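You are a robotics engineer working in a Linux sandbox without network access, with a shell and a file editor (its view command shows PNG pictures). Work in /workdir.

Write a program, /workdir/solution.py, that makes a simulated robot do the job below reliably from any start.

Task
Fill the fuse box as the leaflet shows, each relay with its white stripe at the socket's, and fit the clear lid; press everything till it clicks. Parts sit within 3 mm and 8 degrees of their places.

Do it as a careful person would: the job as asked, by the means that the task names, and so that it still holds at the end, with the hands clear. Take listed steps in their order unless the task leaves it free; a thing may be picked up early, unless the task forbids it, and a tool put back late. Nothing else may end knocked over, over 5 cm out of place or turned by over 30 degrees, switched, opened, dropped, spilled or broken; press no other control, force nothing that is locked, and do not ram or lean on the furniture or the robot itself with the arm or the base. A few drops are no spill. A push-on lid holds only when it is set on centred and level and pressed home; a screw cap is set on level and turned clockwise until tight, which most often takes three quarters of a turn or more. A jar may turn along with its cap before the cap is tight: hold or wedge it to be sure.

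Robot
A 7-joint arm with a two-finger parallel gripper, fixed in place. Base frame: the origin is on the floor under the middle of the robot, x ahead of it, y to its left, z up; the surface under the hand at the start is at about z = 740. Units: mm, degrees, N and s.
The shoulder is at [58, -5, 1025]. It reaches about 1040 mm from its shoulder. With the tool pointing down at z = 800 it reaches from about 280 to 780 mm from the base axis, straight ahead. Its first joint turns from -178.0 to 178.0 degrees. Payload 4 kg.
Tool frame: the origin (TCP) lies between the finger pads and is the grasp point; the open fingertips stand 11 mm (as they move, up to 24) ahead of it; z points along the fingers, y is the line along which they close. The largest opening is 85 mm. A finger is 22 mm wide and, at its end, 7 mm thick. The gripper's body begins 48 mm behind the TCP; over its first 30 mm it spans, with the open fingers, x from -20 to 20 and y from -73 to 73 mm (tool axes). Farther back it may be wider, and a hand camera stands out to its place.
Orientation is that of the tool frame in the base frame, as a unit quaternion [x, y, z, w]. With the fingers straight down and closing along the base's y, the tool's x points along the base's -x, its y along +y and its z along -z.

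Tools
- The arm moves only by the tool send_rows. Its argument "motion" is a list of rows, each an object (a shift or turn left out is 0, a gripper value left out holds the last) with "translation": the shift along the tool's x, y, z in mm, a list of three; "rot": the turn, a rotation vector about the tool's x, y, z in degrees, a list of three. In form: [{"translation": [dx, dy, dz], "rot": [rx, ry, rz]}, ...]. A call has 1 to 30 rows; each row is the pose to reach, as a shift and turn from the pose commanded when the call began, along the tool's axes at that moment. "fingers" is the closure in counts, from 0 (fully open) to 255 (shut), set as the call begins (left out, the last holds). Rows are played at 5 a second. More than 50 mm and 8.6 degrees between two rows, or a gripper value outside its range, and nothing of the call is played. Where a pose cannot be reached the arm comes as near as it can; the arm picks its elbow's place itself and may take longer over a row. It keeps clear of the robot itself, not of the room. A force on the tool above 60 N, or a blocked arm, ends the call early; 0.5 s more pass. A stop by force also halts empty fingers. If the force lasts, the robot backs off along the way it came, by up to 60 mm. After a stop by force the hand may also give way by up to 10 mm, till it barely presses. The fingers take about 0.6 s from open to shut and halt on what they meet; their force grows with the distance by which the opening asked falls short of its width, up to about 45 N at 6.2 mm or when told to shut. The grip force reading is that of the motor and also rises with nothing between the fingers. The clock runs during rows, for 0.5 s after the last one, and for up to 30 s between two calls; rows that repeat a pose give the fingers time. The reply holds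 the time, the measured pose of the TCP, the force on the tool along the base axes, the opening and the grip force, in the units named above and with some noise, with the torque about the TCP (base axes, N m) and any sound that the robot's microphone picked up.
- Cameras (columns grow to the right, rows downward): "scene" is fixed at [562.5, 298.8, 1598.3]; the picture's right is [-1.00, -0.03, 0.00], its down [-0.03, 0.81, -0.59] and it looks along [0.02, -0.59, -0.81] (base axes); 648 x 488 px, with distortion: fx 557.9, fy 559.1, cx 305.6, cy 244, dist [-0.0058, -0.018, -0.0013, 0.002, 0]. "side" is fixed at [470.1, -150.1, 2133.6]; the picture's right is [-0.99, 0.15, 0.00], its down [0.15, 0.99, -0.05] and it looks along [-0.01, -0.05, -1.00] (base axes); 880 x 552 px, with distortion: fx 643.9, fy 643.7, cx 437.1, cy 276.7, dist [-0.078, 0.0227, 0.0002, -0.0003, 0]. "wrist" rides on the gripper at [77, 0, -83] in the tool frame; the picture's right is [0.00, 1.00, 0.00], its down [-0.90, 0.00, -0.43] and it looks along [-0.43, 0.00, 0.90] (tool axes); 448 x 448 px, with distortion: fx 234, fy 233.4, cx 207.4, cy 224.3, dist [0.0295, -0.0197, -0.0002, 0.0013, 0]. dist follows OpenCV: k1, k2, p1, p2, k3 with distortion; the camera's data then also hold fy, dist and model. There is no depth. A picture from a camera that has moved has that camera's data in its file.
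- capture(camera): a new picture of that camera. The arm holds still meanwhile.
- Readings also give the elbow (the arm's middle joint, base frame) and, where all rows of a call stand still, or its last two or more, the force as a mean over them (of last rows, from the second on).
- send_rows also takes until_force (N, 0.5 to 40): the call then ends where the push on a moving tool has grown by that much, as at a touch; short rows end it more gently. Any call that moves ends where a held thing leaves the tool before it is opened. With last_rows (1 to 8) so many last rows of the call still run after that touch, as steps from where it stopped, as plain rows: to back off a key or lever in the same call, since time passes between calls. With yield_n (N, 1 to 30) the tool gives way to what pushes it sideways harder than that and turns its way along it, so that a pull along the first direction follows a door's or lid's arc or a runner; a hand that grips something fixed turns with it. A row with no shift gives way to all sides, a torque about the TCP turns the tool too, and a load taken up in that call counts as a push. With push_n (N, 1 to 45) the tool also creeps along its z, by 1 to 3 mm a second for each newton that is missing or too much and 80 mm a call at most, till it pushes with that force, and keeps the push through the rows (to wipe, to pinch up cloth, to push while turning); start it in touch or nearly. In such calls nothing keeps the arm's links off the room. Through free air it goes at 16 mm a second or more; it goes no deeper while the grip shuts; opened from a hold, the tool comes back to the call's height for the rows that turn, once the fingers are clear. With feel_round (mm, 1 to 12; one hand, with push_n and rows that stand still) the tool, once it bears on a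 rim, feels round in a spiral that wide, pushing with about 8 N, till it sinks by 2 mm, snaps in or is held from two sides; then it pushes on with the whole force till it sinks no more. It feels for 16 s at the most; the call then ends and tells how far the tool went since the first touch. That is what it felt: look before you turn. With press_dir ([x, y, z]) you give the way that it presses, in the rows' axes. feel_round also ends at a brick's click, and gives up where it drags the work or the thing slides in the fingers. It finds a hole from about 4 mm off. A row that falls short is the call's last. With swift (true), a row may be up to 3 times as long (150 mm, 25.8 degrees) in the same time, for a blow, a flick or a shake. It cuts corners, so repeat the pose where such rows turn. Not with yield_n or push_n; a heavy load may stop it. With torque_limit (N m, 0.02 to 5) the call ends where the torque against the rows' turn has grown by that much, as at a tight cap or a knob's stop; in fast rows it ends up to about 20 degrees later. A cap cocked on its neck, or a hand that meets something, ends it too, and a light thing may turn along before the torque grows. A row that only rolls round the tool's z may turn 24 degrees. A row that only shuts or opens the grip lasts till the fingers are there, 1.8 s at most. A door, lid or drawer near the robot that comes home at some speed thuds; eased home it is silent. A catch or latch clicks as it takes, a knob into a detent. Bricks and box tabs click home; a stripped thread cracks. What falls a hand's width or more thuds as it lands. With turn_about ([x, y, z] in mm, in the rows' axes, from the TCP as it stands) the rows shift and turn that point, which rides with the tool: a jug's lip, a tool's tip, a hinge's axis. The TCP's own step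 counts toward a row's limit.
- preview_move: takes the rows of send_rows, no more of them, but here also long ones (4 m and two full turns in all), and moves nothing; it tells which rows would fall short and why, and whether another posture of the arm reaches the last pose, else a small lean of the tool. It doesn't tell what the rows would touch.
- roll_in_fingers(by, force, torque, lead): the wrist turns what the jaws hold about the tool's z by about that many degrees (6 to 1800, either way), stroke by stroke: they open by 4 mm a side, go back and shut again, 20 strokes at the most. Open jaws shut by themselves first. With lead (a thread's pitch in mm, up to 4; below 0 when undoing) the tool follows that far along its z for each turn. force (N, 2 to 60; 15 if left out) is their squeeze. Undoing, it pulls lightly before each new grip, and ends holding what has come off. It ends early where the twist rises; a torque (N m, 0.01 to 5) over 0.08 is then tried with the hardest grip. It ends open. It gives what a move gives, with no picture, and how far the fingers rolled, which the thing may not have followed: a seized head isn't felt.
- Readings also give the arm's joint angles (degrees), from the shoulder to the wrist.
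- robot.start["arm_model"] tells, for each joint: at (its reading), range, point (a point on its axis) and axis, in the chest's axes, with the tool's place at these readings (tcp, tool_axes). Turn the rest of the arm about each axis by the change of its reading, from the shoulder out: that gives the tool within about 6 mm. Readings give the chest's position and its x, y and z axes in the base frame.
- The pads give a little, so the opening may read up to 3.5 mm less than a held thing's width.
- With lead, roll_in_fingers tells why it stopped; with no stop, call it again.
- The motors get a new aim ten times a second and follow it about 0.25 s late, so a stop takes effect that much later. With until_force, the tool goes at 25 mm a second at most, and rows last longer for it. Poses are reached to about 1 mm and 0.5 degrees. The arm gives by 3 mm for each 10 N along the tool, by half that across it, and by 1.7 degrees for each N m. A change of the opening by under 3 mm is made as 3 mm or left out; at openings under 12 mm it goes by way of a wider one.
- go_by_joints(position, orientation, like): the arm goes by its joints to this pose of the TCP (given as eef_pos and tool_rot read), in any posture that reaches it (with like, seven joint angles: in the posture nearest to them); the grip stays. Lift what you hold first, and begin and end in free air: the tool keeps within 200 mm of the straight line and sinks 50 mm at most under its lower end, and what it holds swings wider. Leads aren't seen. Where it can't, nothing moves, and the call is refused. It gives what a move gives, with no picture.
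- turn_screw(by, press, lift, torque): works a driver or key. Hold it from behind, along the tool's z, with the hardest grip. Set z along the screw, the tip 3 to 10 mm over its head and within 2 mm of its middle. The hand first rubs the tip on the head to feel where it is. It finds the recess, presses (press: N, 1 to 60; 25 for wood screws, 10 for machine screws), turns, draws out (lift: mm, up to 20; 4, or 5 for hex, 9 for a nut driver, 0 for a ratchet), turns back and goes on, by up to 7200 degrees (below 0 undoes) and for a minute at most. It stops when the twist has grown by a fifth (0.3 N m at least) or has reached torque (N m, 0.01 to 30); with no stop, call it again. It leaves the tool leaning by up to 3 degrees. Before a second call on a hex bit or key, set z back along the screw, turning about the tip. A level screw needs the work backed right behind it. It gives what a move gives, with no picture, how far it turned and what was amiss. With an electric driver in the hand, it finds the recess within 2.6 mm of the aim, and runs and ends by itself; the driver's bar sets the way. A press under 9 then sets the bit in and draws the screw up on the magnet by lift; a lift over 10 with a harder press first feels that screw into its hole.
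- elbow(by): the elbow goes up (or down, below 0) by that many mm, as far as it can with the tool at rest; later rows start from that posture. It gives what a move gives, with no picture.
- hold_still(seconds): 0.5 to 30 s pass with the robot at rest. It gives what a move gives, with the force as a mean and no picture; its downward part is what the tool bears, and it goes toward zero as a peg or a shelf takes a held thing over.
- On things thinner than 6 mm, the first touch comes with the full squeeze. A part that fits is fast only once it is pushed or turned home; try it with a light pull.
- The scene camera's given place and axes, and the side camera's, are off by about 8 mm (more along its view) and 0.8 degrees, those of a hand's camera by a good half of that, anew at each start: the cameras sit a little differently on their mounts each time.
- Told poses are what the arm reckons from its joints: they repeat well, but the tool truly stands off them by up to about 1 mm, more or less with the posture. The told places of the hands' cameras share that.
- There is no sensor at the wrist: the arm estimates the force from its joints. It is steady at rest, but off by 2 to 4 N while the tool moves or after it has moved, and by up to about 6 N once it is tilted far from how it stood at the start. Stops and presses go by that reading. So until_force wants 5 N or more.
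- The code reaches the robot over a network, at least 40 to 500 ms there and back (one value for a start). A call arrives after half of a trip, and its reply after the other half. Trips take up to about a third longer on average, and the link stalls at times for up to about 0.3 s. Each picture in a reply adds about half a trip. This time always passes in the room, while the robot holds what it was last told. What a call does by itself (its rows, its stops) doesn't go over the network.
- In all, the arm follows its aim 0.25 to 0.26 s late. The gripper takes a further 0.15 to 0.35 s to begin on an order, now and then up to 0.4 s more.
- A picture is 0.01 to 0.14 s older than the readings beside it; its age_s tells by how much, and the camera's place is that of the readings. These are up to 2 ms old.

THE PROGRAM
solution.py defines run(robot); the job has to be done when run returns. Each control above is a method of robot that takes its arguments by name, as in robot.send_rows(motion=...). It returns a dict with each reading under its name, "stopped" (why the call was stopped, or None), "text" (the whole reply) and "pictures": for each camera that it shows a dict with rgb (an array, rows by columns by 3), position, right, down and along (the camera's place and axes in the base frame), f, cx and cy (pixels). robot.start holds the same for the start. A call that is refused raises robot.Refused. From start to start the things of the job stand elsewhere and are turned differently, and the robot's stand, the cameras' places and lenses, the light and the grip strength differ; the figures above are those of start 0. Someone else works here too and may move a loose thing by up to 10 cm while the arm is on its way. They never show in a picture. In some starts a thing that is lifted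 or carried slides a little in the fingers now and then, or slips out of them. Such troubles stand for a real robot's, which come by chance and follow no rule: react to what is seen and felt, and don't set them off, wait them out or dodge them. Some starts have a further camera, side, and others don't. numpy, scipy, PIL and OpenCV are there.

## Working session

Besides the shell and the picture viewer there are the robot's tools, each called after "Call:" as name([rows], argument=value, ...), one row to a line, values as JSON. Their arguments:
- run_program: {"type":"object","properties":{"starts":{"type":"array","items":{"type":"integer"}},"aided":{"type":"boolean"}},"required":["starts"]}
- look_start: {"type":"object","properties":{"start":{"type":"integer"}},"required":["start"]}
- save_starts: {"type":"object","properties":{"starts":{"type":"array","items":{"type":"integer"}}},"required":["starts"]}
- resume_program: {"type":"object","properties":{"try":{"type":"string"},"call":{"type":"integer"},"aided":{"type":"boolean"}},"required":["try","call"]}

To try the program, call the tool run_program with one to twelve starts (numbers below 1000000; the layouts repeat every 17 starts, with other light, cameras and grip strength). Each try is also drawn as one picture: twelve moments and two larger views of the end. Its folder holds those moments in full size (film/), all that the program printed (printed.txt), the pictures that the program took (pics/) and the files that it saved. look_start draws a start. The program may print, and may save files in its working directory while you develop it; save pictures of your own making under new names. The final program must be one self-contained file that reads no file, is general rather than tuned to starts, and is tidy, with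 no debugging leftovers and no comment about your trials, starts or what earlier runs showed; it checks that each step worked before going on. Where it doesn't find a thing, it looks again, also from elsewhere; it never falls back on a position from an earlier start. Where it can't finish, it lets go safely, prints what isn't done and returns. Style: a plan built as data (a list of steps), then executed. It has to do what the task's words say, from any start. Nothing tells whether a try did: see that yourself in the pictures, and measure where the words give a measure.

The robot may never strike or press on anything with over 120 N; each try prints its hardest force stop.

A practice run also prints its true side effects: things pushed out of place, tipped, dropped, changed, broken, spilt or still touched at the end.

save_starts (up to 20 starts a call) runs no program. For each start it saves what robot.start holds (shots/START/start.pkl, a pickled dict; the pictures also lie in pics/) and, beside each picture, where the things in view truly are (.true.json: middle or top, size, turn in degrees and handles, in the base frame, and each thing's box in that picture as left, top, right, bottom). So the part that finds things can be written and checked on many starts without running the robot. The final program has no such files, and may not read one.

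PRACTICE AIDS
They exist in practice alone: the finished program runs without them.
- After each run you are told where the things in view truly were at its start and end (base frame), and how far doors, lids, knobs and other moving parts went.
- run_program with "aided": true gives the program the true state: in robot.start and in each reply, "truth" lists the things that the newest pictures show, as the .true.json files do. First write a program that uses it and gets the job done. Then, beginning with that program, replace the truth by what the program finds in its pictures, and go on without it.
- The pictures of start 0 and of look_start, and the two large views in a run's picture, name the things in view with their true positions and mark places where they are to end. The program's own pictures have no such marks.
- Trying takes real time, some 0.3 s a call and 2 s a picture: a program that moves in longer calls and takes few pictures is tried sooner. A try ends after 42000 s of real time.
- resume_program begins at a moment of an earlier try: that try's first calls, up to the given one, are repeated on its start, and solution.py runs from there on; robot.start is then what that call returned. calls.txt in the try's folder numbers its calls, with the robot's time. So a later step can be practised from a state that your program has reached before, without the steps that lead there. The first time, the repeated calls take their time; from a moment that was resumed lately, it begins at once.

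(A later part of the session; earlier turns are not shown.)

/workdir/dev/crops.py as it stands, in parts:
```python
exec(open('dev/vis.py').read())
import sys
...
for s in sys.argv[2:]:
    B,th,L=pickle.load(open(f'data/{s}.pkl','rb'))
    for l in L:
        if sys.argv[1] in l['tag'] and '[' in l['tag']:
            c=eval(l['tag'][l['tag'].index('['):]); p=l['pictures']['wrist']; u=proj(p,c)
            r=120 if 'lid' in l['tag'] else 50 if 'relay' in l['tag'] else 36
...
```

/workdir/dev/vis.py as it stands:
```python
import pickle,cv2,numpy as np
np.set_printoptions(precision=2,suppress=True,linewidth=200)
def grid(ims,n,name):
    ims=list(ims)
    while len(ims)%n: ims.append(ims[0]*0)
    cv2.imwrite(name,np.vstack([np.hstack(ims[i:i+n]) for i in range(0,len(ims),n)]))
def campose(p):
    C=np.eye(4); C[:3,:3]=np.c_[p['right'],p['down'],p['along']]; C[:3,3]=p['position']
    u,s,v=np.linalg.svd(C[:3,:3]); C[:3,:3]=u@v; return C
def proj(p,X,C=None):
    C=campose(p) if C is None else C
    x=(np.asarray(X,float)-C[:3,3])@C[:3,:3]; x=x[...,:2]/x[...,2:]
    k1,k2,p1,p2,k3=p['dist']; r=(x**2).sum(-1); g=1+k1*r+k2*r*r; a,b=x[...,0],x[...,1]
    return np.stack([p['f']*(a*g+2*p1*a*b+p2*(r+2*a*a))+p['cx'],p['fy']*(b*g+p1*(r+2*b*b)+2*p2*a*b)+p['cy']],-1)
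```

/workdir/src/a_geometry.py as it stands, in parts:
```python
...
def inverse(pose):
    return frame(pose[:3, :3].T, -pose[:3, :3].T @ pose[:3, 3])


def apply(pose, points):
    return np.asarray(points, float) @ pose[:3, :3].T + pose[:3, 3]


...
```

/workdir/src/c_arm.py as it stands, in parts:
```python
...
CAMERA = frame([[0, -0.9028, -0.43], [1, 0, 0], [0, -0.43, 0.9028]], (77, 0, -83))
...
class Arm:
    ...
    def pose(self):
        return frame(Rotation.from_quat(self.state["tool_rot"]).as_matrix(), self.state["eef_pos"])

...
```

View /workdir/v/a.png

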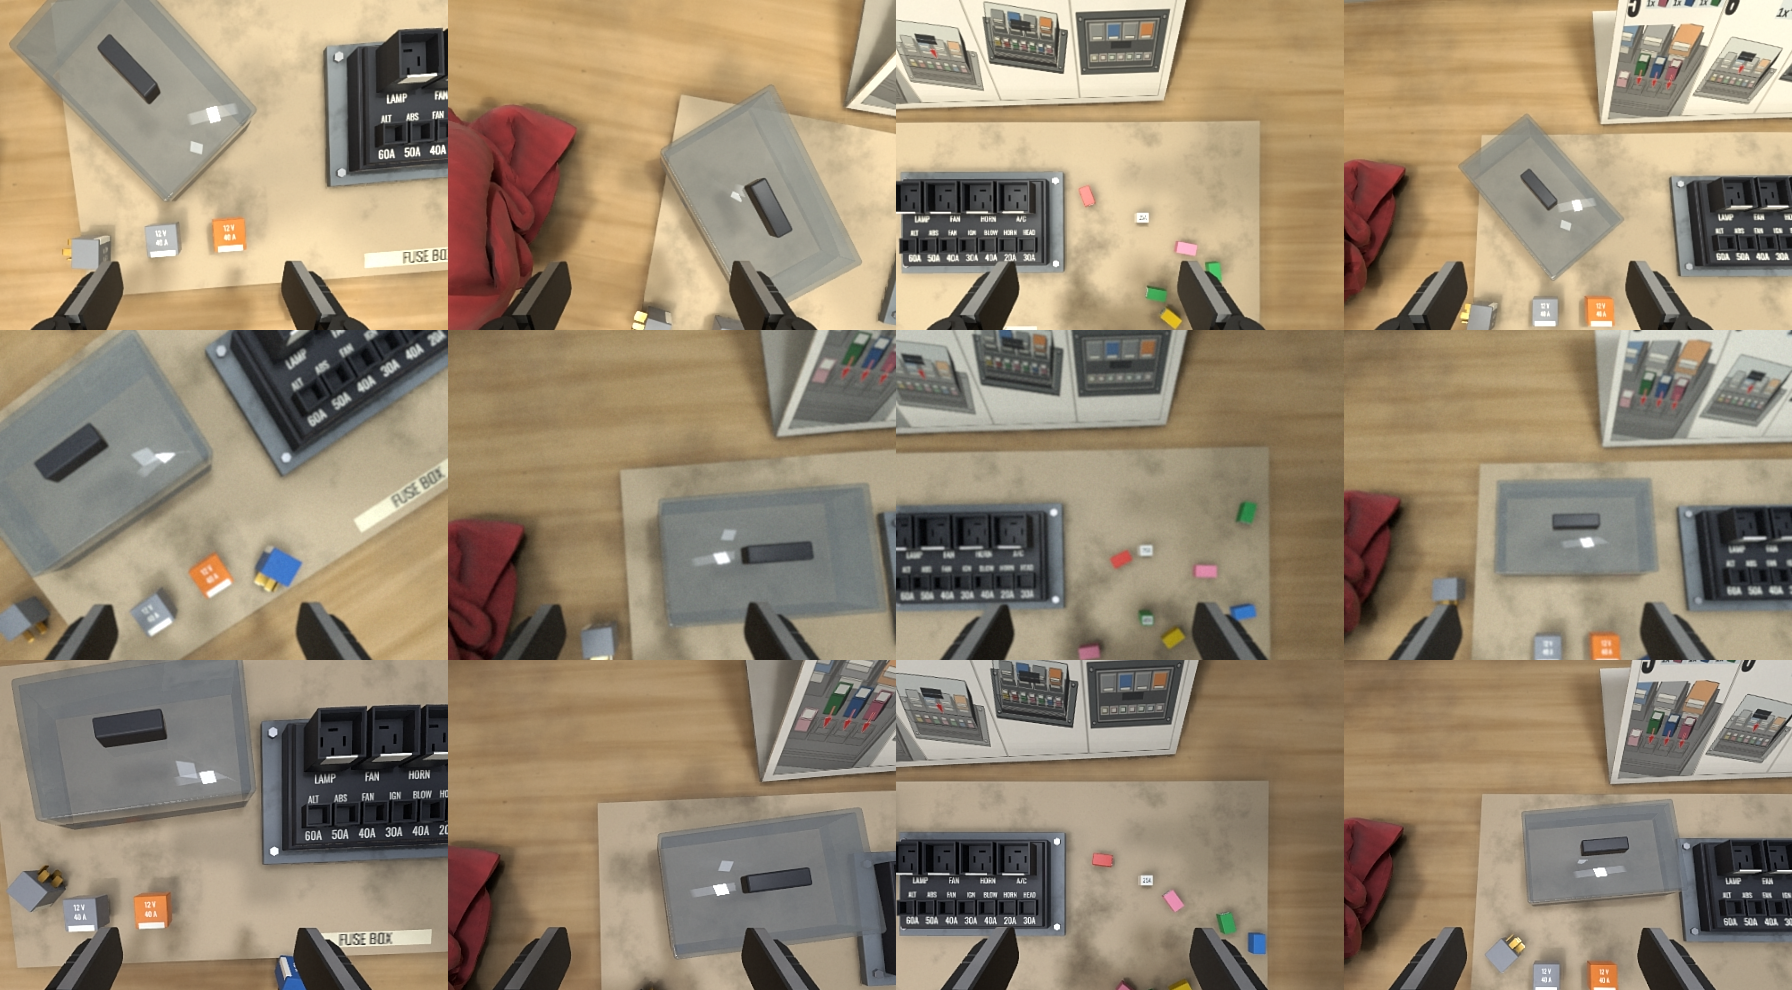

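```bash
cd /workdir; python3 - <<'EOF'
exec(open('src/a_geometry.py').read());exec(open('src/c_arm.py').read());exec(open('dev/vis.py').read())
import glob
st={}
for s in [5,6,10,11,13,14,15]:
    B,th,L=pickle.load(open(f'data/{s}.pkl','rb')); D=[];bg=[];wd=[]
    for l in L:
        p=l['pictures']['wrist']; C=campose(p); T=C@inverse(CAMERA)
        D.append(np.r_[T[:3,3]-l['eef_pos'],apply(inverse(B),l['eef_pos'])[0],Rotation.from_matrix(T[:3,:3]@Rotation.from_quat(l['tool_rot']).as_matrix().T).as_rotvec(degrees=True)])
        if l['tag']=='survey':
            for pts,out in (([(x,y,0) for x in range(110,340,10) for y in range(-150,120,10)],bg),([(x,y,-9) for x in range(-200,340,10) for y in range(-260,-180,10)],wd)):
                u=proj(p,apply(B,pts)).astype(int); u=u[(u>5).all(1)&(u[:,0]<440)&(u[:,1]<255)]; out+=list(p['rgb'][u[:,1],u[:,0]])
    D=np.array(D); f=lambda c:np.log(np.array(c,float)+8)
    ch=lambda c:np.stack([f(c)[...,0]-f(c)[...,1],f(c)[...,2]-f(c)[...,1]],-1)
    b=np.median(ch(bg),0)
    print(s,'slack',D[D[:,3]<-100,:3].mean(0),D[abs(D[:,3])<100,:3].mean(0),D[D[:,3]>100,:3].mean(0),'sd',D[:,:3].std(0),'rot',D[:,4:].mean(0),'board',np.median(bg,0),b,np.percentile(ch(bg)-b,[3,97],axis=0).T.ravel(),'wood',np.median(ch(wd),0)-b)
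    for l in L:
        if '[' in l['tag']:
            c=np.array(eval(l['tag'][l['tag'].index('['):])); p=l['pictures']['wrist']; n=l['tag'][:l['tag'].index('[')]
            if 'lid' in n: c=c+[25,25,18]
            u=proj(p,c+[0,0,4]).astype(int); px=p['rgb'][u[1]-4:u[1]+5,u[0]-4:u[0]+5].reshape(-1,3)
            st.setdefault(n,[]).append(np.r_[np.median(ch(px),0)-b,np.median(px[:,1])])
for n,v in st.items(): print(n,np.percentile(v,[3,50,97],axis=0).T.ravel())
EOF
```

```text
5 slack [ 0.89  1.15 -0.09] [ 0.82  0.95 -0.18] [ 0.76  0.98 -0.1 ] sd [0.19 0.19 0.17] rot [ 0.03 -0.01 -0.07] board [222. 199. 160.] [ 0.1  -0.21] [-0.01  0.04 -0.02  0.02] wood [ 0.08 -0.12]
6 slack [-1.44  0.95 -0.18] [-1.32  0.85 -0.03] [-1.49  0.93 -0.06] sd [0.2  0.19 0.2 ] rot [ 0.01  0.05 -0.06] board [200. 182. 152.] [ 0.09 -0.18] [-0.02  0.07 -0.05  0.07] wood [ 0.07 -0.11]
10 slack [ 0.39 -1.   -0.14] [ 0.38 -1.17 -0.03] [ 0.3  -1.13  0.02] sd [0.2  0.22 0.25] rot [-0.03  0.04 -0.04] board [155. 140. 118.] [ 0.09 -0.16] [-0.07  0.03 -0.04  0.03] wood [ 0.08 -0.12]
11 slack [ 0.81  0.25 -0.02] [ 0.93  0.19 -0.13] [ 0.87  0.19 -0.06] sd [0.21 0.23 0.23] rot [-0.02 -0.01 -0.01] board [171. 157. 135.] [ 0.08 -0.14] [-0.02  0.13 -0.03  0.11] wood [ 0.08 -0.13]
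13 slack [ 1.12 -0.74 -0.02] [ 1.23 -0.78 -0.15] [ 0.99 -0.86 -0.15] sd [0.23 0.21 0.3 ] rot [ 0.04 -0.03 -0.  ] board [170. 159. 134.] [ 0.06 -0.16] [-0.09  0.18 -0.04  0.16] wood [ 0.08 -0.13]
14 slack [ 0.79  1.11 -0.15] [ 0.7   1.   -0.21] [ 0.87  1.03 -0.08] sd [0.21 0.24 0.23] rot [-0.06 -0.06  0.03] board [163. 156. 136.] [ 0.04 -0.14] [-0.03  0.15 -0.05  0.08] wood [ 0.07 -0.12]
15 slack [-0.44 -1.02 -0.18] [-0.45 -1.22 -0.22] [-0.46 -1.14 -0.14] sd [0.26 0.31 0.28] rot [-0.04 -0.09 -0.  ] board [168. 156. 134.] [ 0.07 -0.15] [-0.02  0.07 -0.03  0.07] wood [ 0.08 -0.12]
grey relay [ -0.13  -0.11  -0.08   0.16   0.21   0.24  74.24 140.   236.74]
clear lid [ -0.12  -0.09  -0.07   0.12   0.15   0.18  95.   126.   194.  ]
orange relay [  0.09   0.38   0.53  -0.78  -0.39  -0.01  65.8  122.   203.8 ]
blue relay [ -0.74  -0.55  -0.18   0.3    0.63   0.71  41.    84.   126.6 ]
red fuse [  0.38   0.97   1.1   -0.02   0.03   0.12  33.    74.   153.  ]
pink fuse [  0.11   0.35   0.44   0.15   0.33   0.39  94.46 146.   199.77]
white fuse [ -0.12  -0.1   -0.01   0.01   0.16   0.19 119.   186.   255.  ]
green fuse [ -1.06  -0.85  -0.13  -0.43  -0.34   0.17  97.38 158.   214.31]
yellow fuse [ -0.1    0.04   0.07  -1.48  -1.05  -0.61 150.6  202.   254.4 ]
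blue fuse [ -0.79  -0.7   -0.54   0.55   0.62   0.69  74.8  126.   161.2 ]
```

```bash
cd /workdir; ls; ls src dev data runs; cat src/a_geometry.py src/c_arm.py
```

```text
data
dev
pics
runs
shots
solution.py
src
start0
v
data:
10.pkl
11.pkl
13.pkl
14.pkl
15.pkl
5.pkl
6.pkl

dev:
ba.py
base.py
cams5.pkl
crops.py
e1.py
e2.py
e3.py
ortho.py
ortho2.py
vis.py

runs:
002_start16
003_start1
004_start5
005_start15
005_start6
006_start10
006_start15
006_start6
007_start11
007_start13
007_start14
007_start5

src:
a_geometry.py
c_arm.py
import itertools
import math
from dataclasses import dataclass, field

import cv2
import numpy as np
from scipy.optimize import least_squares
from scipy.spatial.transform import Rotation

# ---------------------------------------------------------------- geometry

X, Y, Z = np.eye(3)
CORNERS = np.array(list(itertools.product((-1.0, 1.0), repeat=3)))


def frame(rotation=None, place=(0, 0, 0)):
    result = np.eye(4)
    if rotation is not None:
        result[:3, :3] = rotation
    result[:3, 3] = place
    return result


def shift(x=0.0, y=0.0, z=0.0):
    return frame(None, (x, y, z))


def turn(axis, degrees):
    return frame(Rotation.from_rotvec(np.asarray(axis, float) * math.radians(degrees)).as_matrix())


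def nudge(values):
    """A frame from three shifts (mm) and a rotation vector (degrees)."""
    return frame(Rotation.from_rotvec(values[3:6], degrees=True).as_matrix(), values[:3])


def inverse(pose):
    return frame(pose[:3, :3].T, -pose[:3, :3].T @ pose[:3, 3])


def apply(pose, points):
    return np.asarray(points, float) @ pose[:3, :3].T + pose[:3, 3]


def unit(vectors):
    return vectors / np.maximum(np.linalg.norm(vectors, axis=-1, keepdims=True), 1e-9)


def rotation_vector(pose):
    return Rotation.from_matrix(pose[:3, :3]).as_rotvec(degrees=True)


def apart(a, b):
    """Distance and angle between two poses."""
    step = inverse(a) @ b
    return np.linalg.norm(step[:3, 3]), np.linalg.norm(rotation_vector(step))


def between(a, b, share):
    step = inverse(a) @ b
    return a @ nudge(np.r_[step[:3, 3], rotation_vector(step)] * share)


def angle(a, b):
    return math.degrees(math.acos(np.clip(unit(a) @ unit(b), -1, 1)))


def heading(vector):
    return math.degrees(math.atan2(vector[1], vector[0]))


class Solids:
    """A set of cuboids, each a frame and three half sizes."""

    def __init__(self, frames=(), halves=()):
        self.frames = np.array(frames, float).reshape(-1, 4, 4)
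        self.halves = np.array(halves, float).reshape(-1, 3)

    @classmethod
    def spans(cls, *spans):
        """From rows (x0, x1, y0, y1, z0, z1)."""
        spans = np.array(spans, float).reshape(-1, 3, 2)
        return cls([frame(None, s.mean(1)) for s in spans], np.abs(spans[..., 1] - spans[..., 0]) / 2)

    def __len__(self):
        return len(self.halves)

    def __add__(self, other):
        return Solids(np.concatenate([self.frames, other.frames]), np.concatenate([self.halves, other.halves]))

    def __getitem__(self, index):
        return Solids(self.frames[index], self.halves[index])

    def at(self, pose):
        return Solids(pose @ self.frames, self.halves)

    def grown(self, margin):
        return Solids(self.frames, self.halves + margin)

    def corners(self):
        local = CORNERS * self.halves[:, None]
        return np.einsum("nij,nkj->nki", self.frames[:, :3, :3], local) + self.frames[:, None, :3, 3]

    def depths(self, eye, rays):
        """How far along each ray (n, 3) from the eye each cuboid is met; inf for a miss."""
        origin = np.einsum("mji,mj->mi", self.frames[:, :3, :3], eye - self.frames[:, :3, 3])
        along = np.einsum("mji,nj->nmi", self.frames[:, :3, :3], rays)
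        along = np.where(np.abs(along) < 1e-9, 1e-9, along)
        a, b = (-self.halves - origin) / along, (self.halves - origin) / along
        near, far = np.minimum(a, b).max(-1), np.maximum(a, b).min(-1)
        return np.where((near <= far) & (near > 0), near, np.inf)

    def hide(self, eye, points):
        """Which points these cuboids hide from the eye."""
        if not len(self):
            return np.zeros(len(points), bool)
        return self.depths(eye, points - eye).min(1) < 1

    def gap(self, other, poses=None, enough=40.0):
        """The least clearance to the other set (below 0: overlap), for each pose of this one."""
        poses = np.eye(4)[None] if poses is None else np.asarray(poses).reshape(-1, 4, 4)
        result = np.full(len(poses), enough)
        if not len(self) or not len(other):
            return result
        mine = poses[:, None] @ self.frames
        offset = np.einsum("oji,phoj->phoi", other.frames[:, :3, :3], mine[:, :, None, :3, 3] - other.frames[:, :3, 3])
        rough = np.linalg.norm(np.maximum(np.abs(offset) - other.halves, 0), axis=-1)
        p, h, o = np.nonzero(rough - np.linalg.norm(self.halves, axis=1)[:, None] < enough)
        if len(p):
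            t, a, b = offset[p, h, o], self.halves[h], other.halves[o]
            axes = np.einsum("nji,njk->nki", other.frames[o, :3, :3], mine[p, h, :3, :3])
            crossed = np.cross(axes[:, :, None], np.eye(3)[None, None]).reshape(-1, 9, 3)
            lines = unit(np.concatenate([axes, np.broadcast_to(np.eye(3), axes.shape), crossed], 1))
            gaps = (np.abs(np.einsum("nli,ni->nl", lines, t)) - np.einsum("nli,ni->nl", np.abs(lines), b)
                    - np.einsum("nlk,nk->nl", np.abs(lines @ axes.transpose(0, 2, 1)), a))
            gaps[np.linalg.norm(lines, axis=-1) < 0.5] = -np.inf
            np.minimum.at(result, p, gaps.max(1))
        return result


# ---------------------------------------------------------------- the arm

DOWN = turn(Y, 180)
CAMERA = frame([[0, -0.9028, -0.43], [1, 0, 0], [0, -0.43, 0.9028]], (77, 0, -83))
FULL_OPENING = 85.0
FINGER_HALF_WIDTH = 11.0


class Trouble(Exception):
    """Something did not go as planned; the message says what."""


def tip_depth(opening):
    """How far the fingertips stand ahead of the TCP."""
    return math.sqrt(57.15 ** 2 - (opening / 2 - 5.4) ** 2) - 32.4


def pads(opening, down_to=None):
    """The two finger pads; with down_to, the room that they sweep as they close to that opening."""
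    inner = opening if down_to is None else down_to
    tip, half = max(tip_depth(opening), tip_depth(inner)), FINGER_HALF_WIDTH
    return Solids.spans(*[(-half, half, s * inner / 2, s * (opening / 2 + 7), tip - 38, tip) for s in (-1, 1)])


def knuckles(opening):
    tip, side = tip_depth(opening), opening / 2
    return Solids.spans(*[span for s in (-1, 1) for span in (
        (-12, 12, s * (side + 2), s * (side + 15), tip - 38, tip - 18),
        (-20, 20, s * side, s * (side + 32), tip - 75, tip - 36))])


HAND_BODY = Solids.spans(
    (-23, 23, -75, 75, -115, -46),
    (-41, 41, -41, 41, -145, -62),
    (-62, -35, -23, 23, -138, -82),
    (35, 110, -22, 22, -122, -68),
    (35, 94, -54, 54, -185, -135),
    (-50, 50, -50, 50, -360, -140))


def hand(opening):
    return pads(opening) + knuckles(opening) + HAND_BODY


class Kinematics:
    """The arm as a ball shoulder, an elbow and a ball wrist."""

    SWIVELS = np.arange(-50.0, 51.0, 5.0)

    def __init__(self, start):
        model = start["arm_model"]
        points = np.array(model["point"])
        self.shoulder = np.r_[points[0, :2], points[1, 2]] + start["chest position"]
        self.upper = np.linalg.norm(points[3] - points[1])
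        self.fore = np.linalg.norm(points[5] - points[3])
        self.tool = np.linalg.norm(model["tcp"] - points[5])
        self.low, self.high = np.array(model["range"]).T
        self.low[3] = 12.0

    def pose(self, q):
        return (frame(None, self.shoulder) @ turn(Z, q[0]) @ turn(Y, q[1]) @ shift(z=self.upper)
                @ turn(Z, -q[2]) @ turn(Y, q[3]) @ shift(z=self.fore)
                @ turn(Z, -q[4]) @ turn(Y, q[5]) @ turn(Z, 180 - q[6]) @ shift(z=self.tool))

    def joints(self, poses):
        """Joint angles (pose, swivel of the elbow, joint) and each solution's room to the limits."""
        poses = np.asarray(poses).reshape(-1, 4, 4)
        wrist = poses[:, :3, 3] - self.tool * poses[:, :3, 2] - self.shoulder
        reach = np.linalg.norm(wrist, axis=1, keepdims=True)
        line = wrist / reach
        foot = (self.upper ** 2 - self.fore ** 2 + reach ** 2) / (2 * reach)
        height = np.sqrt(np.maximum(self.upper ** 2 - foot ** 2, 1e-3))
        up = unit(Z - line[:, 2:] * line)
        swivel = np.radians(self.SWIVELS)[:, None]
        out = np.cos(swivel) * up[:, None] + np.sin(swivel) * np.cross(line, up)[:, None]
        elbow = (foot * line)[:, None] + height[:, None] * out
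        upper, fore = unit(elbow), unit(wrist[:, None] - elbow)
        hinge = np.cross(out, line[:, None])
        rest = np.stack([np.cross(hinge, fore), hinge, fore], -2) @ (poses[:, None, :3, :3] * (-1, -1, 1))
        q = np.degrees(np.stack([
            np.arctan2(upper[..., 1], upper[..., 0]),
            np.arccos(np.clip(upper[..., 2], -1, 1)),
            -np.arctan2(hinge[..., 2], -np.cross(hinge, upper)[..., 2]),
            np.arccos(np.clip((upper * fore).sum(-1), -1, 1)),
            -np.arctan2(rest[..., 1, 2], rest[..., 0, 2]),
            np.arccos(np.clip(rest[..., 2, 2], -1, 1)),
            -np.arctan2(rest[..., 2, 1], -rest[..., 2, 0])], -1))
        room = np.minimum(np.minimum(q - self.low, self.high - q).min(-1), q[..., 5] - 5)
        return q, np.where(reach < self.upper + self.fore, room, -90.0)

    def strain(self, poses):
        """Per pose and swivel: 0 for an easy posture, growing towards the limits, inf beyond them."""
        q, room = self.joints(poses)
        cost = (self.SWIVELS / 30) ** 2 + (np.maximum(25 - room, 0) / 10) ** 2
        return q, np.where(room > 4, cost, np.inf)

    def ease(self, *stages):
        """The strain of the best posture that serves all stages; each stage lists one pose per candidate."""
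        solved = [self.strain(poses) for poses in stages]
        cost = np.max([c for _, c in solved], 0)
        for (a, _), (b, _) in zip(solved, solved[1:]):
            cost[np.abs(a - b).max(-1) > 70] = np.inf
        return cost.min(1)

    def posture(self, *poses):
        """Joint angles at the first pose from which the following ones are best reached, or None."""
        q, cost = self.strain(poses)
        cost = cost.max(0)
        if len(poses) > 1:
            cost[np.abs(np.diff(q, axis=0)).max((0, 2)) > 70] = np.inf
        return q[0, cost.argmin()] if np.isfinite(cost.min()) else None


class Arm:
    """Moves and grips, and keeps the newest readings."""

    def __init__(self, robot):
        self.robot = robot
        self.kinematics = Kinematics(robot.start)
        self.state = robot.start
        self.asked_opening = FULL_OPENING

    @property
    def pose(self):
        return frame(Rotation.from_quat(self.state["tool_rot"]).as_matrix(), self.state["eef_pos"])

    @property
    def opening(self):
        return self.state["opening"]

    @property
    def joints(self):
        return np.array(self.state["joint angles"])

    def send(self, steps, **options):
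        """Plays steps given in the tool's frame, in one call."""
        motion = [{"translation": step[:3, 3].tolist(), "rot": rotation_vector(step).tolist()} for step in steps]
        try:
            self.state = self.robot.send_rows(motion=motion, **options)
        except self.robot.Refused as refusal:
            raise Trouble(f"a move was refused: {refusal}") from None
        return self.state["stopped"]

    def follow(self, path, step=45.0, swing=8.0, rest=1, **options):
        """Goes through the poses on straight lines; returns why it was stopped, or None."""
        rows, here = [], self.pose
        for pose in path:
            distance, degrees = apart(here, pose)
            count = max(1, math.ceil(max(distance / step, degrees / swing)))
            rows += [between(here, pose, k / count) for k in range(1, count + 1)]
            here = pose
        rows += [here] * rest
        origin = self.pose
        for first in range(0, len(rows), 30):
            part = rows[first:first + 30]
            stopped = self.send([inverse(origin) @ row for row in part], **options)
            origin = part[-1]
            if stopped:
                return stopped
            if apart(self.pose, origin)[0] > 15:
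                return "the arm fell short"
        return None

    def settle(self, goal, within=0.25):
        """Works off what is left of the way to the goal."""
        for _ in range(3):
            distance, degrees = apart(self.pose, goal)
            if distance <= within and degrees <= 2 * within:
                return
            self.follow([goal])

    def grip(self, opening):
        self.asked_opening = float(np.clip(opening, 0, FULL_OPENING))
        self.send([np.eye(4)] * 2, fingers=round(255 * (1 - self.asked_opening / FULL_OPENING)))

    def take_posture(self, pose, joints):
        try:
            self.state = self.robot.go_by_joints(
                position=pose[:3, 3].tolist(), like=joints.tolist(),
                orientation=Rotation.from_matrix(pose[:3, :3]).as_quat().tolist())
        except self.robot.Refused as refusal:
            return str(refusal)
        return self.state["stopped"]

    def route(self, goal, joints, moving, obstacles, margin):
        """Poses along a way, straight in the joints or by raised points, that keeps the margin; or None."""
        start = self.pose

        def raised(pose, by):
            for inward in (0, 40, 80, 120):
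                back = unit((self.kinematics.shoulder - pose[:3, 3]) * (1, 1, 0)) * inward
                higher = frame(None, back + (0, 0, by)) @ pose
                q = self.kinematics.posture(higher)
                if q is not None:
                    return [(higher, q)]
            return []

        def leg(a, b):
            count = max(2, math.ceil(np.abs(b[1] - a[1]).max() / 4), math.ceil(apart(a[0], b[0])[0] / 15))
            ends = [inverse(self.kinematics.pose(q)) @ pose for pose, q in (a, b)]
            return [self.kinematics.pose(a[1] + (b[1] - a[1]) * s) @ between(*ends, s)
                    for s in np.linspace(0, 1, count + 1)[1:]]

        least = min(margin, *(moving.gap(obstacles, [start, goal]) - 1))
        for first, last in ((0, 0), (50, 0), (0, 50), (50, 50), (110, 50), (50, 110), (110, 110), (180, 180)):
            stops = ([(start, self.joints)] + (raised(start, first) if first else [])
                     + (raised(goal, last) if last else []) + [(goal, joints)])
            path = [pose for a, b in zip(stops, stops[1:]) for pose in leg(a, b)]
            if moving.gap(obstacles, path).min() >= least:
                return path
        return None

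    def travel(self, goal, obstacles, load=Solids(), then=(), margin=20.0):
        """Goes to the goal through free air, in a posture that also serves the poses that follow."""
        joints = self.kinematics.posture(goal, *then)
        if joints is None:
            raise Trouble("a pose is out of reach")
        path = self.route(goal, joints, hand(self.opening) + load, obstacles, margin)
        if path is None:
            raise Trouble("there is no free way to a pose")
        rows, here = [], self.pose
        for pose, after in zip(path, path[1:] + [None]):
            distance, degrees = (np.inf, np.inf) if after is None else apart(here, after)
            if distance > 36 or degrees > 8:
                rows.append(pose)
                here = pose
        stopped = self.follow(rows)
        if stopped and "force" in stopped:
            raise Trouble(stopped)
        if stopped or np.abs(self.joints - joints).max() > 15:
            stopped = self.take_posture(goal, joints) or None
        if stopped:
            raise Trouble(stopped)
        self.settle(goal, 1.5)
```

```bash
cd /workdir; cat dev/e3.py dev/vis.py; cat shots/0/pics/*scene*.true.json | head -c 5000
```

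```text
import pickle,time
def run(robot):
    arm=Arm(robot); K=arm.kinematics; log=[]
    th={ (t['name'],tuple(t['centre'])):t for t in robot.start['truth']}
    o=[t for t in th.values() if t['name']=='orange relay'][0]
    B=frame(None,[o['centre'][0],o['centre'][1],749])@turn(Z,o['yaw'])@shift(205,100)

    obst=Solids.spans((-900,900,-450,400,-100,0),(-102,102,-64,64,0,60),(-400,-110,-60,140,0,66),(-240,220,150,400,0,100),(-240,220,200,400,0,200),(-240,220,250,400,0,270),(-900,900,350,500,0,900),(600,900,-900,900,0,900),(-800,-420,-250,100,0,100)).at(B)
    def snap(tag):
        c=robot.capture(camera='wrist'); log.append({**arm.state,**c,'tag':tag})
        for t in c['truth']: th[(t['name'],tuple(t['centre']))]=t
    def view(p,az,el,dist,yaws,tag,off=(0,)):
        # camera at azimuth az, elevation el from p
        eye=p+dist*np.array([math.cos(math.radians(el))*math.cos(math.radians(az)),math.cos(math.radians(el))*math.sin(math.radians(az)),math.sin(math.radians(el))])
        cands=[]
        out=heading(p-K.shoulder)
        for yaw in range(-150,151,15):
            for tilt in range(-20,51,10):
                for roll in (-30,-15,0,15,30):
                    R=turn(Z,out+yaw+180)@DOWN@turn(Y,tilt)@turn(X,roll); C=R@CAMERA; C[:3,3]=eye
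                    d=apply(inverse(C),p)
                    if d[2]>0 and abs(d[0]/d[2])<.5 and -.6<d[1]/d[2]<.02: cands.append(C@inverse(CAMERA))
        cands=np.array(cands); q,c=K.strain(cands); c=c+(np.abs(q-arm.joints).max(-1)/40); c=c.min(1)
        g=hand(85).gap(obst,cands); c[g<22]=np.inf
        if not np.isfinite(c.min()): print('no view',tag); return
        T=cands[c.argmin()]
        try: arm.travel(T,obst)
        except Trouble as e: print('trouble',e); return

        snap(tag)
    def at(x,y,z): return apply(B,(x,y,z))
    byaw=o['yaw']
    def fixed(x,y,yaw,tilt,dist,tag):
        C=B@turn(Z,yaw)@DOWN@turn(Y,tilt)@CAMERA; C[:3,3]=at(x,y,30); T=C@shift(z=-dist)@inverse(CAMERA)
        try: arm.travel(T,obst)
        except Trouble as e: print('trouble',tag,e); return

        snap(tag); return T
    fixed(0,-30,-90,20,300,'box')
    fixed(0,0,-90,25,190,'box')
    fixed(0,-20,-170,0,190,'box')
    fixed(0,-10,-140,25,190,'box')
    fixed(0,-20,-10,0,190,'box')
    T=fixed(0,-10,-40,25,190,'box')
    if T is not None:
        for k in range(4):
            pass
    for x,y in ((150,-170),(330,-170),(330,0),(150,0),(-130,-170),(-300,-130),(-260,0)):
        fixed(x,y,-90,25 if x>0 else 35,270,'survey')
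    for t in sorted(list(th.values()),key=lambda t:apply(inverse(B),t['centre'])[0]):
        if 'size' not in t or t['size'][0]>180: continue
        p=np.array(t['centre']); out=heading(p-K.shoulder)
        d=230 if 'lid' in t['name'] else 160
        for az,el in ((180,62),(70,66),(-70,66)):
            view(p,out+az,el,d,None,t['name']+str(t['centre']))
    pickle.dump((B,list(th.values()),log),open('log.pkl','wb'))
import pickle,cv2,numpy as np
np.set_printoptions(precision=2,suppress=True,linewidth=200)
def grid(ims,n,name):
    ims=list(ims)
    while len(ims)%n: ims.append(ims[0]*0)
    cv2.imwrite(name,np.vstack([np.hstack(ims[i:i+n]) for i in range(0,len(ims),n)]))
def campose(p):
    C=np.eye(4); C[:3,:3]=np.c_[p['right'],p['down'],p['along']]; C[:3,3]=p['position']
    u,s,v=np.linalg.svd(C[:3,:3]); C[:3,:3]=u@v; return C
def proj(p,X,C=None):
    C=campose(p) if C is None else C
    x=(np.asarray(X,float)-C[:3,3])@C[:3,:3]; x=x[...,:2]/x[...,2:]
    k1,k2,p1,p2,k3=p['dist']; r=(x**2).sum(-1); g=1+k1*r+k2*r*r; a,b=x[...,0],x[...,1]
    return np.stack([p['f']*(a*g+2*p1*a*b+p2*(r+2*a*a))+p['cx'],p['fy']*(b*g+p1*(r+2*b*b)+2*p2*a*b)+p['cy']],-1)
{"time_s": 0.0, "things": [{"name": "grey relay", "centre": [747.0, -47.0, 767.0], "size": [28.0, 28.0, 36.0], "yaw": -135.0, "tilt": 0, "foot_top_z": [749.0, 785.0], "box": [181, 358, 208, 386]}, {"name": "blue relay", "centre": [593.0, -74.0, 754.0], "size": [28.0, 28.0, 36.0], "yaw": 92.0, "tilt": 90, "foot_top_z": [740.0, 768.0], "box": [283, 350, 301, 377]}, {"name": "grey relay", "centre": [741.0, 19.0, 763.0], "size": [28.0, 28.0, 36.0], "yaw": 126.0, "tilt": 90, "foot_top_z": [749.0, 777.0], "box": [182, 401, 207, 431]}, {"name": "orange relay", "centre": [704.0, -89.0, 767.0], "size": [28.0, 28.0, 36.0], "yaw":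 -135.0, "tilt": 0, "foot_top_z": [749.0, 785.0], "box": [212, 334, 237, 362]}, {"name": "yellow fuse", "centre": [335.0, -389.0, 755.0], "size": [14.0, 12.0, 24.0], "yaw": 134.0, "tilt": 90, "foot_top_z": [749.0, 761.0], "box": [423, 211, 437, 225]}, {"name": "red fuse", "centre": [504.0, -393.0, 755.0], "size": [14.0, 12.0, 24.0], "yaw": -177.0, "tilt": 90, "foot_top_z": [749.0, 761.0], "box": [340, 208, 348, 221]}, {"name": "green fuse", "centre": [409.0, -504.0, 755.0], "size": [14.0, 12.0, 24.0], "yaw": 143.0, "tilt": 90, "foot_top_z": [749.0, 761.0], "box": [382, 168, 394, 181]}, {"name": "pink fuse", "centre": [355.0, -252.0, 746.0], "size": [14.0, 12.0, 24.0], "yaw": 80.0, "tilt": 90, "foot_top_z": [740.0, 752.0], "box": [418, 273, 433, 285]}, {"name": "green fuse", "centre": [307.0, -325.0, 746.0], "size": [14.0, 12.0, 24.0], "yaw": -179.0, "tilt": 90, "foot_top_z": [740.0, 752.0], "box": [442, 240, 452, 254]}, {"name": "blue fuse", "centre": [296.0, -531.0, 746.0], "size": [14.0, 12.0, 24.0], "yaw": -119.0, "tilt": 90, "foot_top_z": [740.0, 752.0], "box": [433, 164, 447, 175]}, {"name": "pink fuse", "centre": [435.0, -449.0, 755.0], "size": [14.0, 12.0, 24.0], "yaw": 13.0, "tilt": 90, "foot_top_z": [749.0, 761.0], "box": [373, 187, 382, 201]}, {"name": "clear lid", "centre": [817.0, -160.0, 781.0], "size": [170.0, 104.0, 64.0], "yaw": -135.0, "tilt": 0, "foot_top_z": [749.0, 813.0], "box": [100, 255, 222, 365]}]}
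```

View /workdir/start0/pics/000_scene.png

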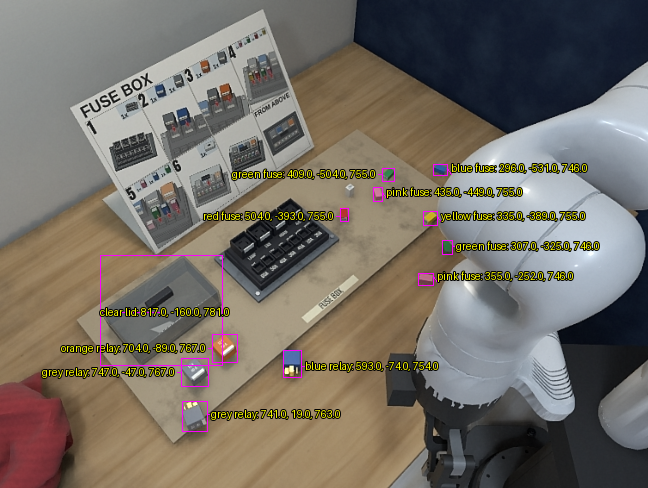

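```bash
cd /workdir; cat > /tmp/a.py <<'E'
import sys; sys.path.insert(0,'dev')
from vis import *
B,th,log=pickle.load(open('data/6.pkl','rb'))
print(len(log),[l['tag'] for l in log][:14]); print(log[0].keys()); print({k:(v if k!='rgb' else 0) for k,v in log[0]['pictures']['wrist'].items()})
grid([l['pictures']['wrist']['rgb'][...,::-1] for l in log[:12]],4,'v/a.png')
E
python /tmp/a.py
```

```text
52 ['box', 'box', 'box', 'box', 'box', 'box', 'survey', 'survey', 'survey', 'survey', 'survey', 'survey', 'survey', 'grey relay[792.0, -164.0, 763.0]']
dict_keys(['stopped', 'text', 'time_s', 'eef_pos', 'tool_rot', 'wrist_force', 'wrist_torque', 'opening', 'grasp_force', 'joint angles', 'elbow', "joints allow a turn about the tool's z of", 'chest position', 'chest axes', 'truth', 'pictures', 'taken', 'tag'])
{'position': array([ 592.6, -409.1, 1078.3]), 'right': array([-0.71, -0.71, -0.  ]), 'down': array([-0.71,  0.7 ,  0.09]), 'along': array([-0.07,  0.07, -1.  ]), 'f': 234.0, 'cx': 207.4, 'cy': 224.3, 'fy': 233.4, 'dist': array([ 0.03, -0.02, -0.  ,  0.  ,  0.  ]), 'model': 'radial', 'age_s': 0.015, 'rgb': 0}
```

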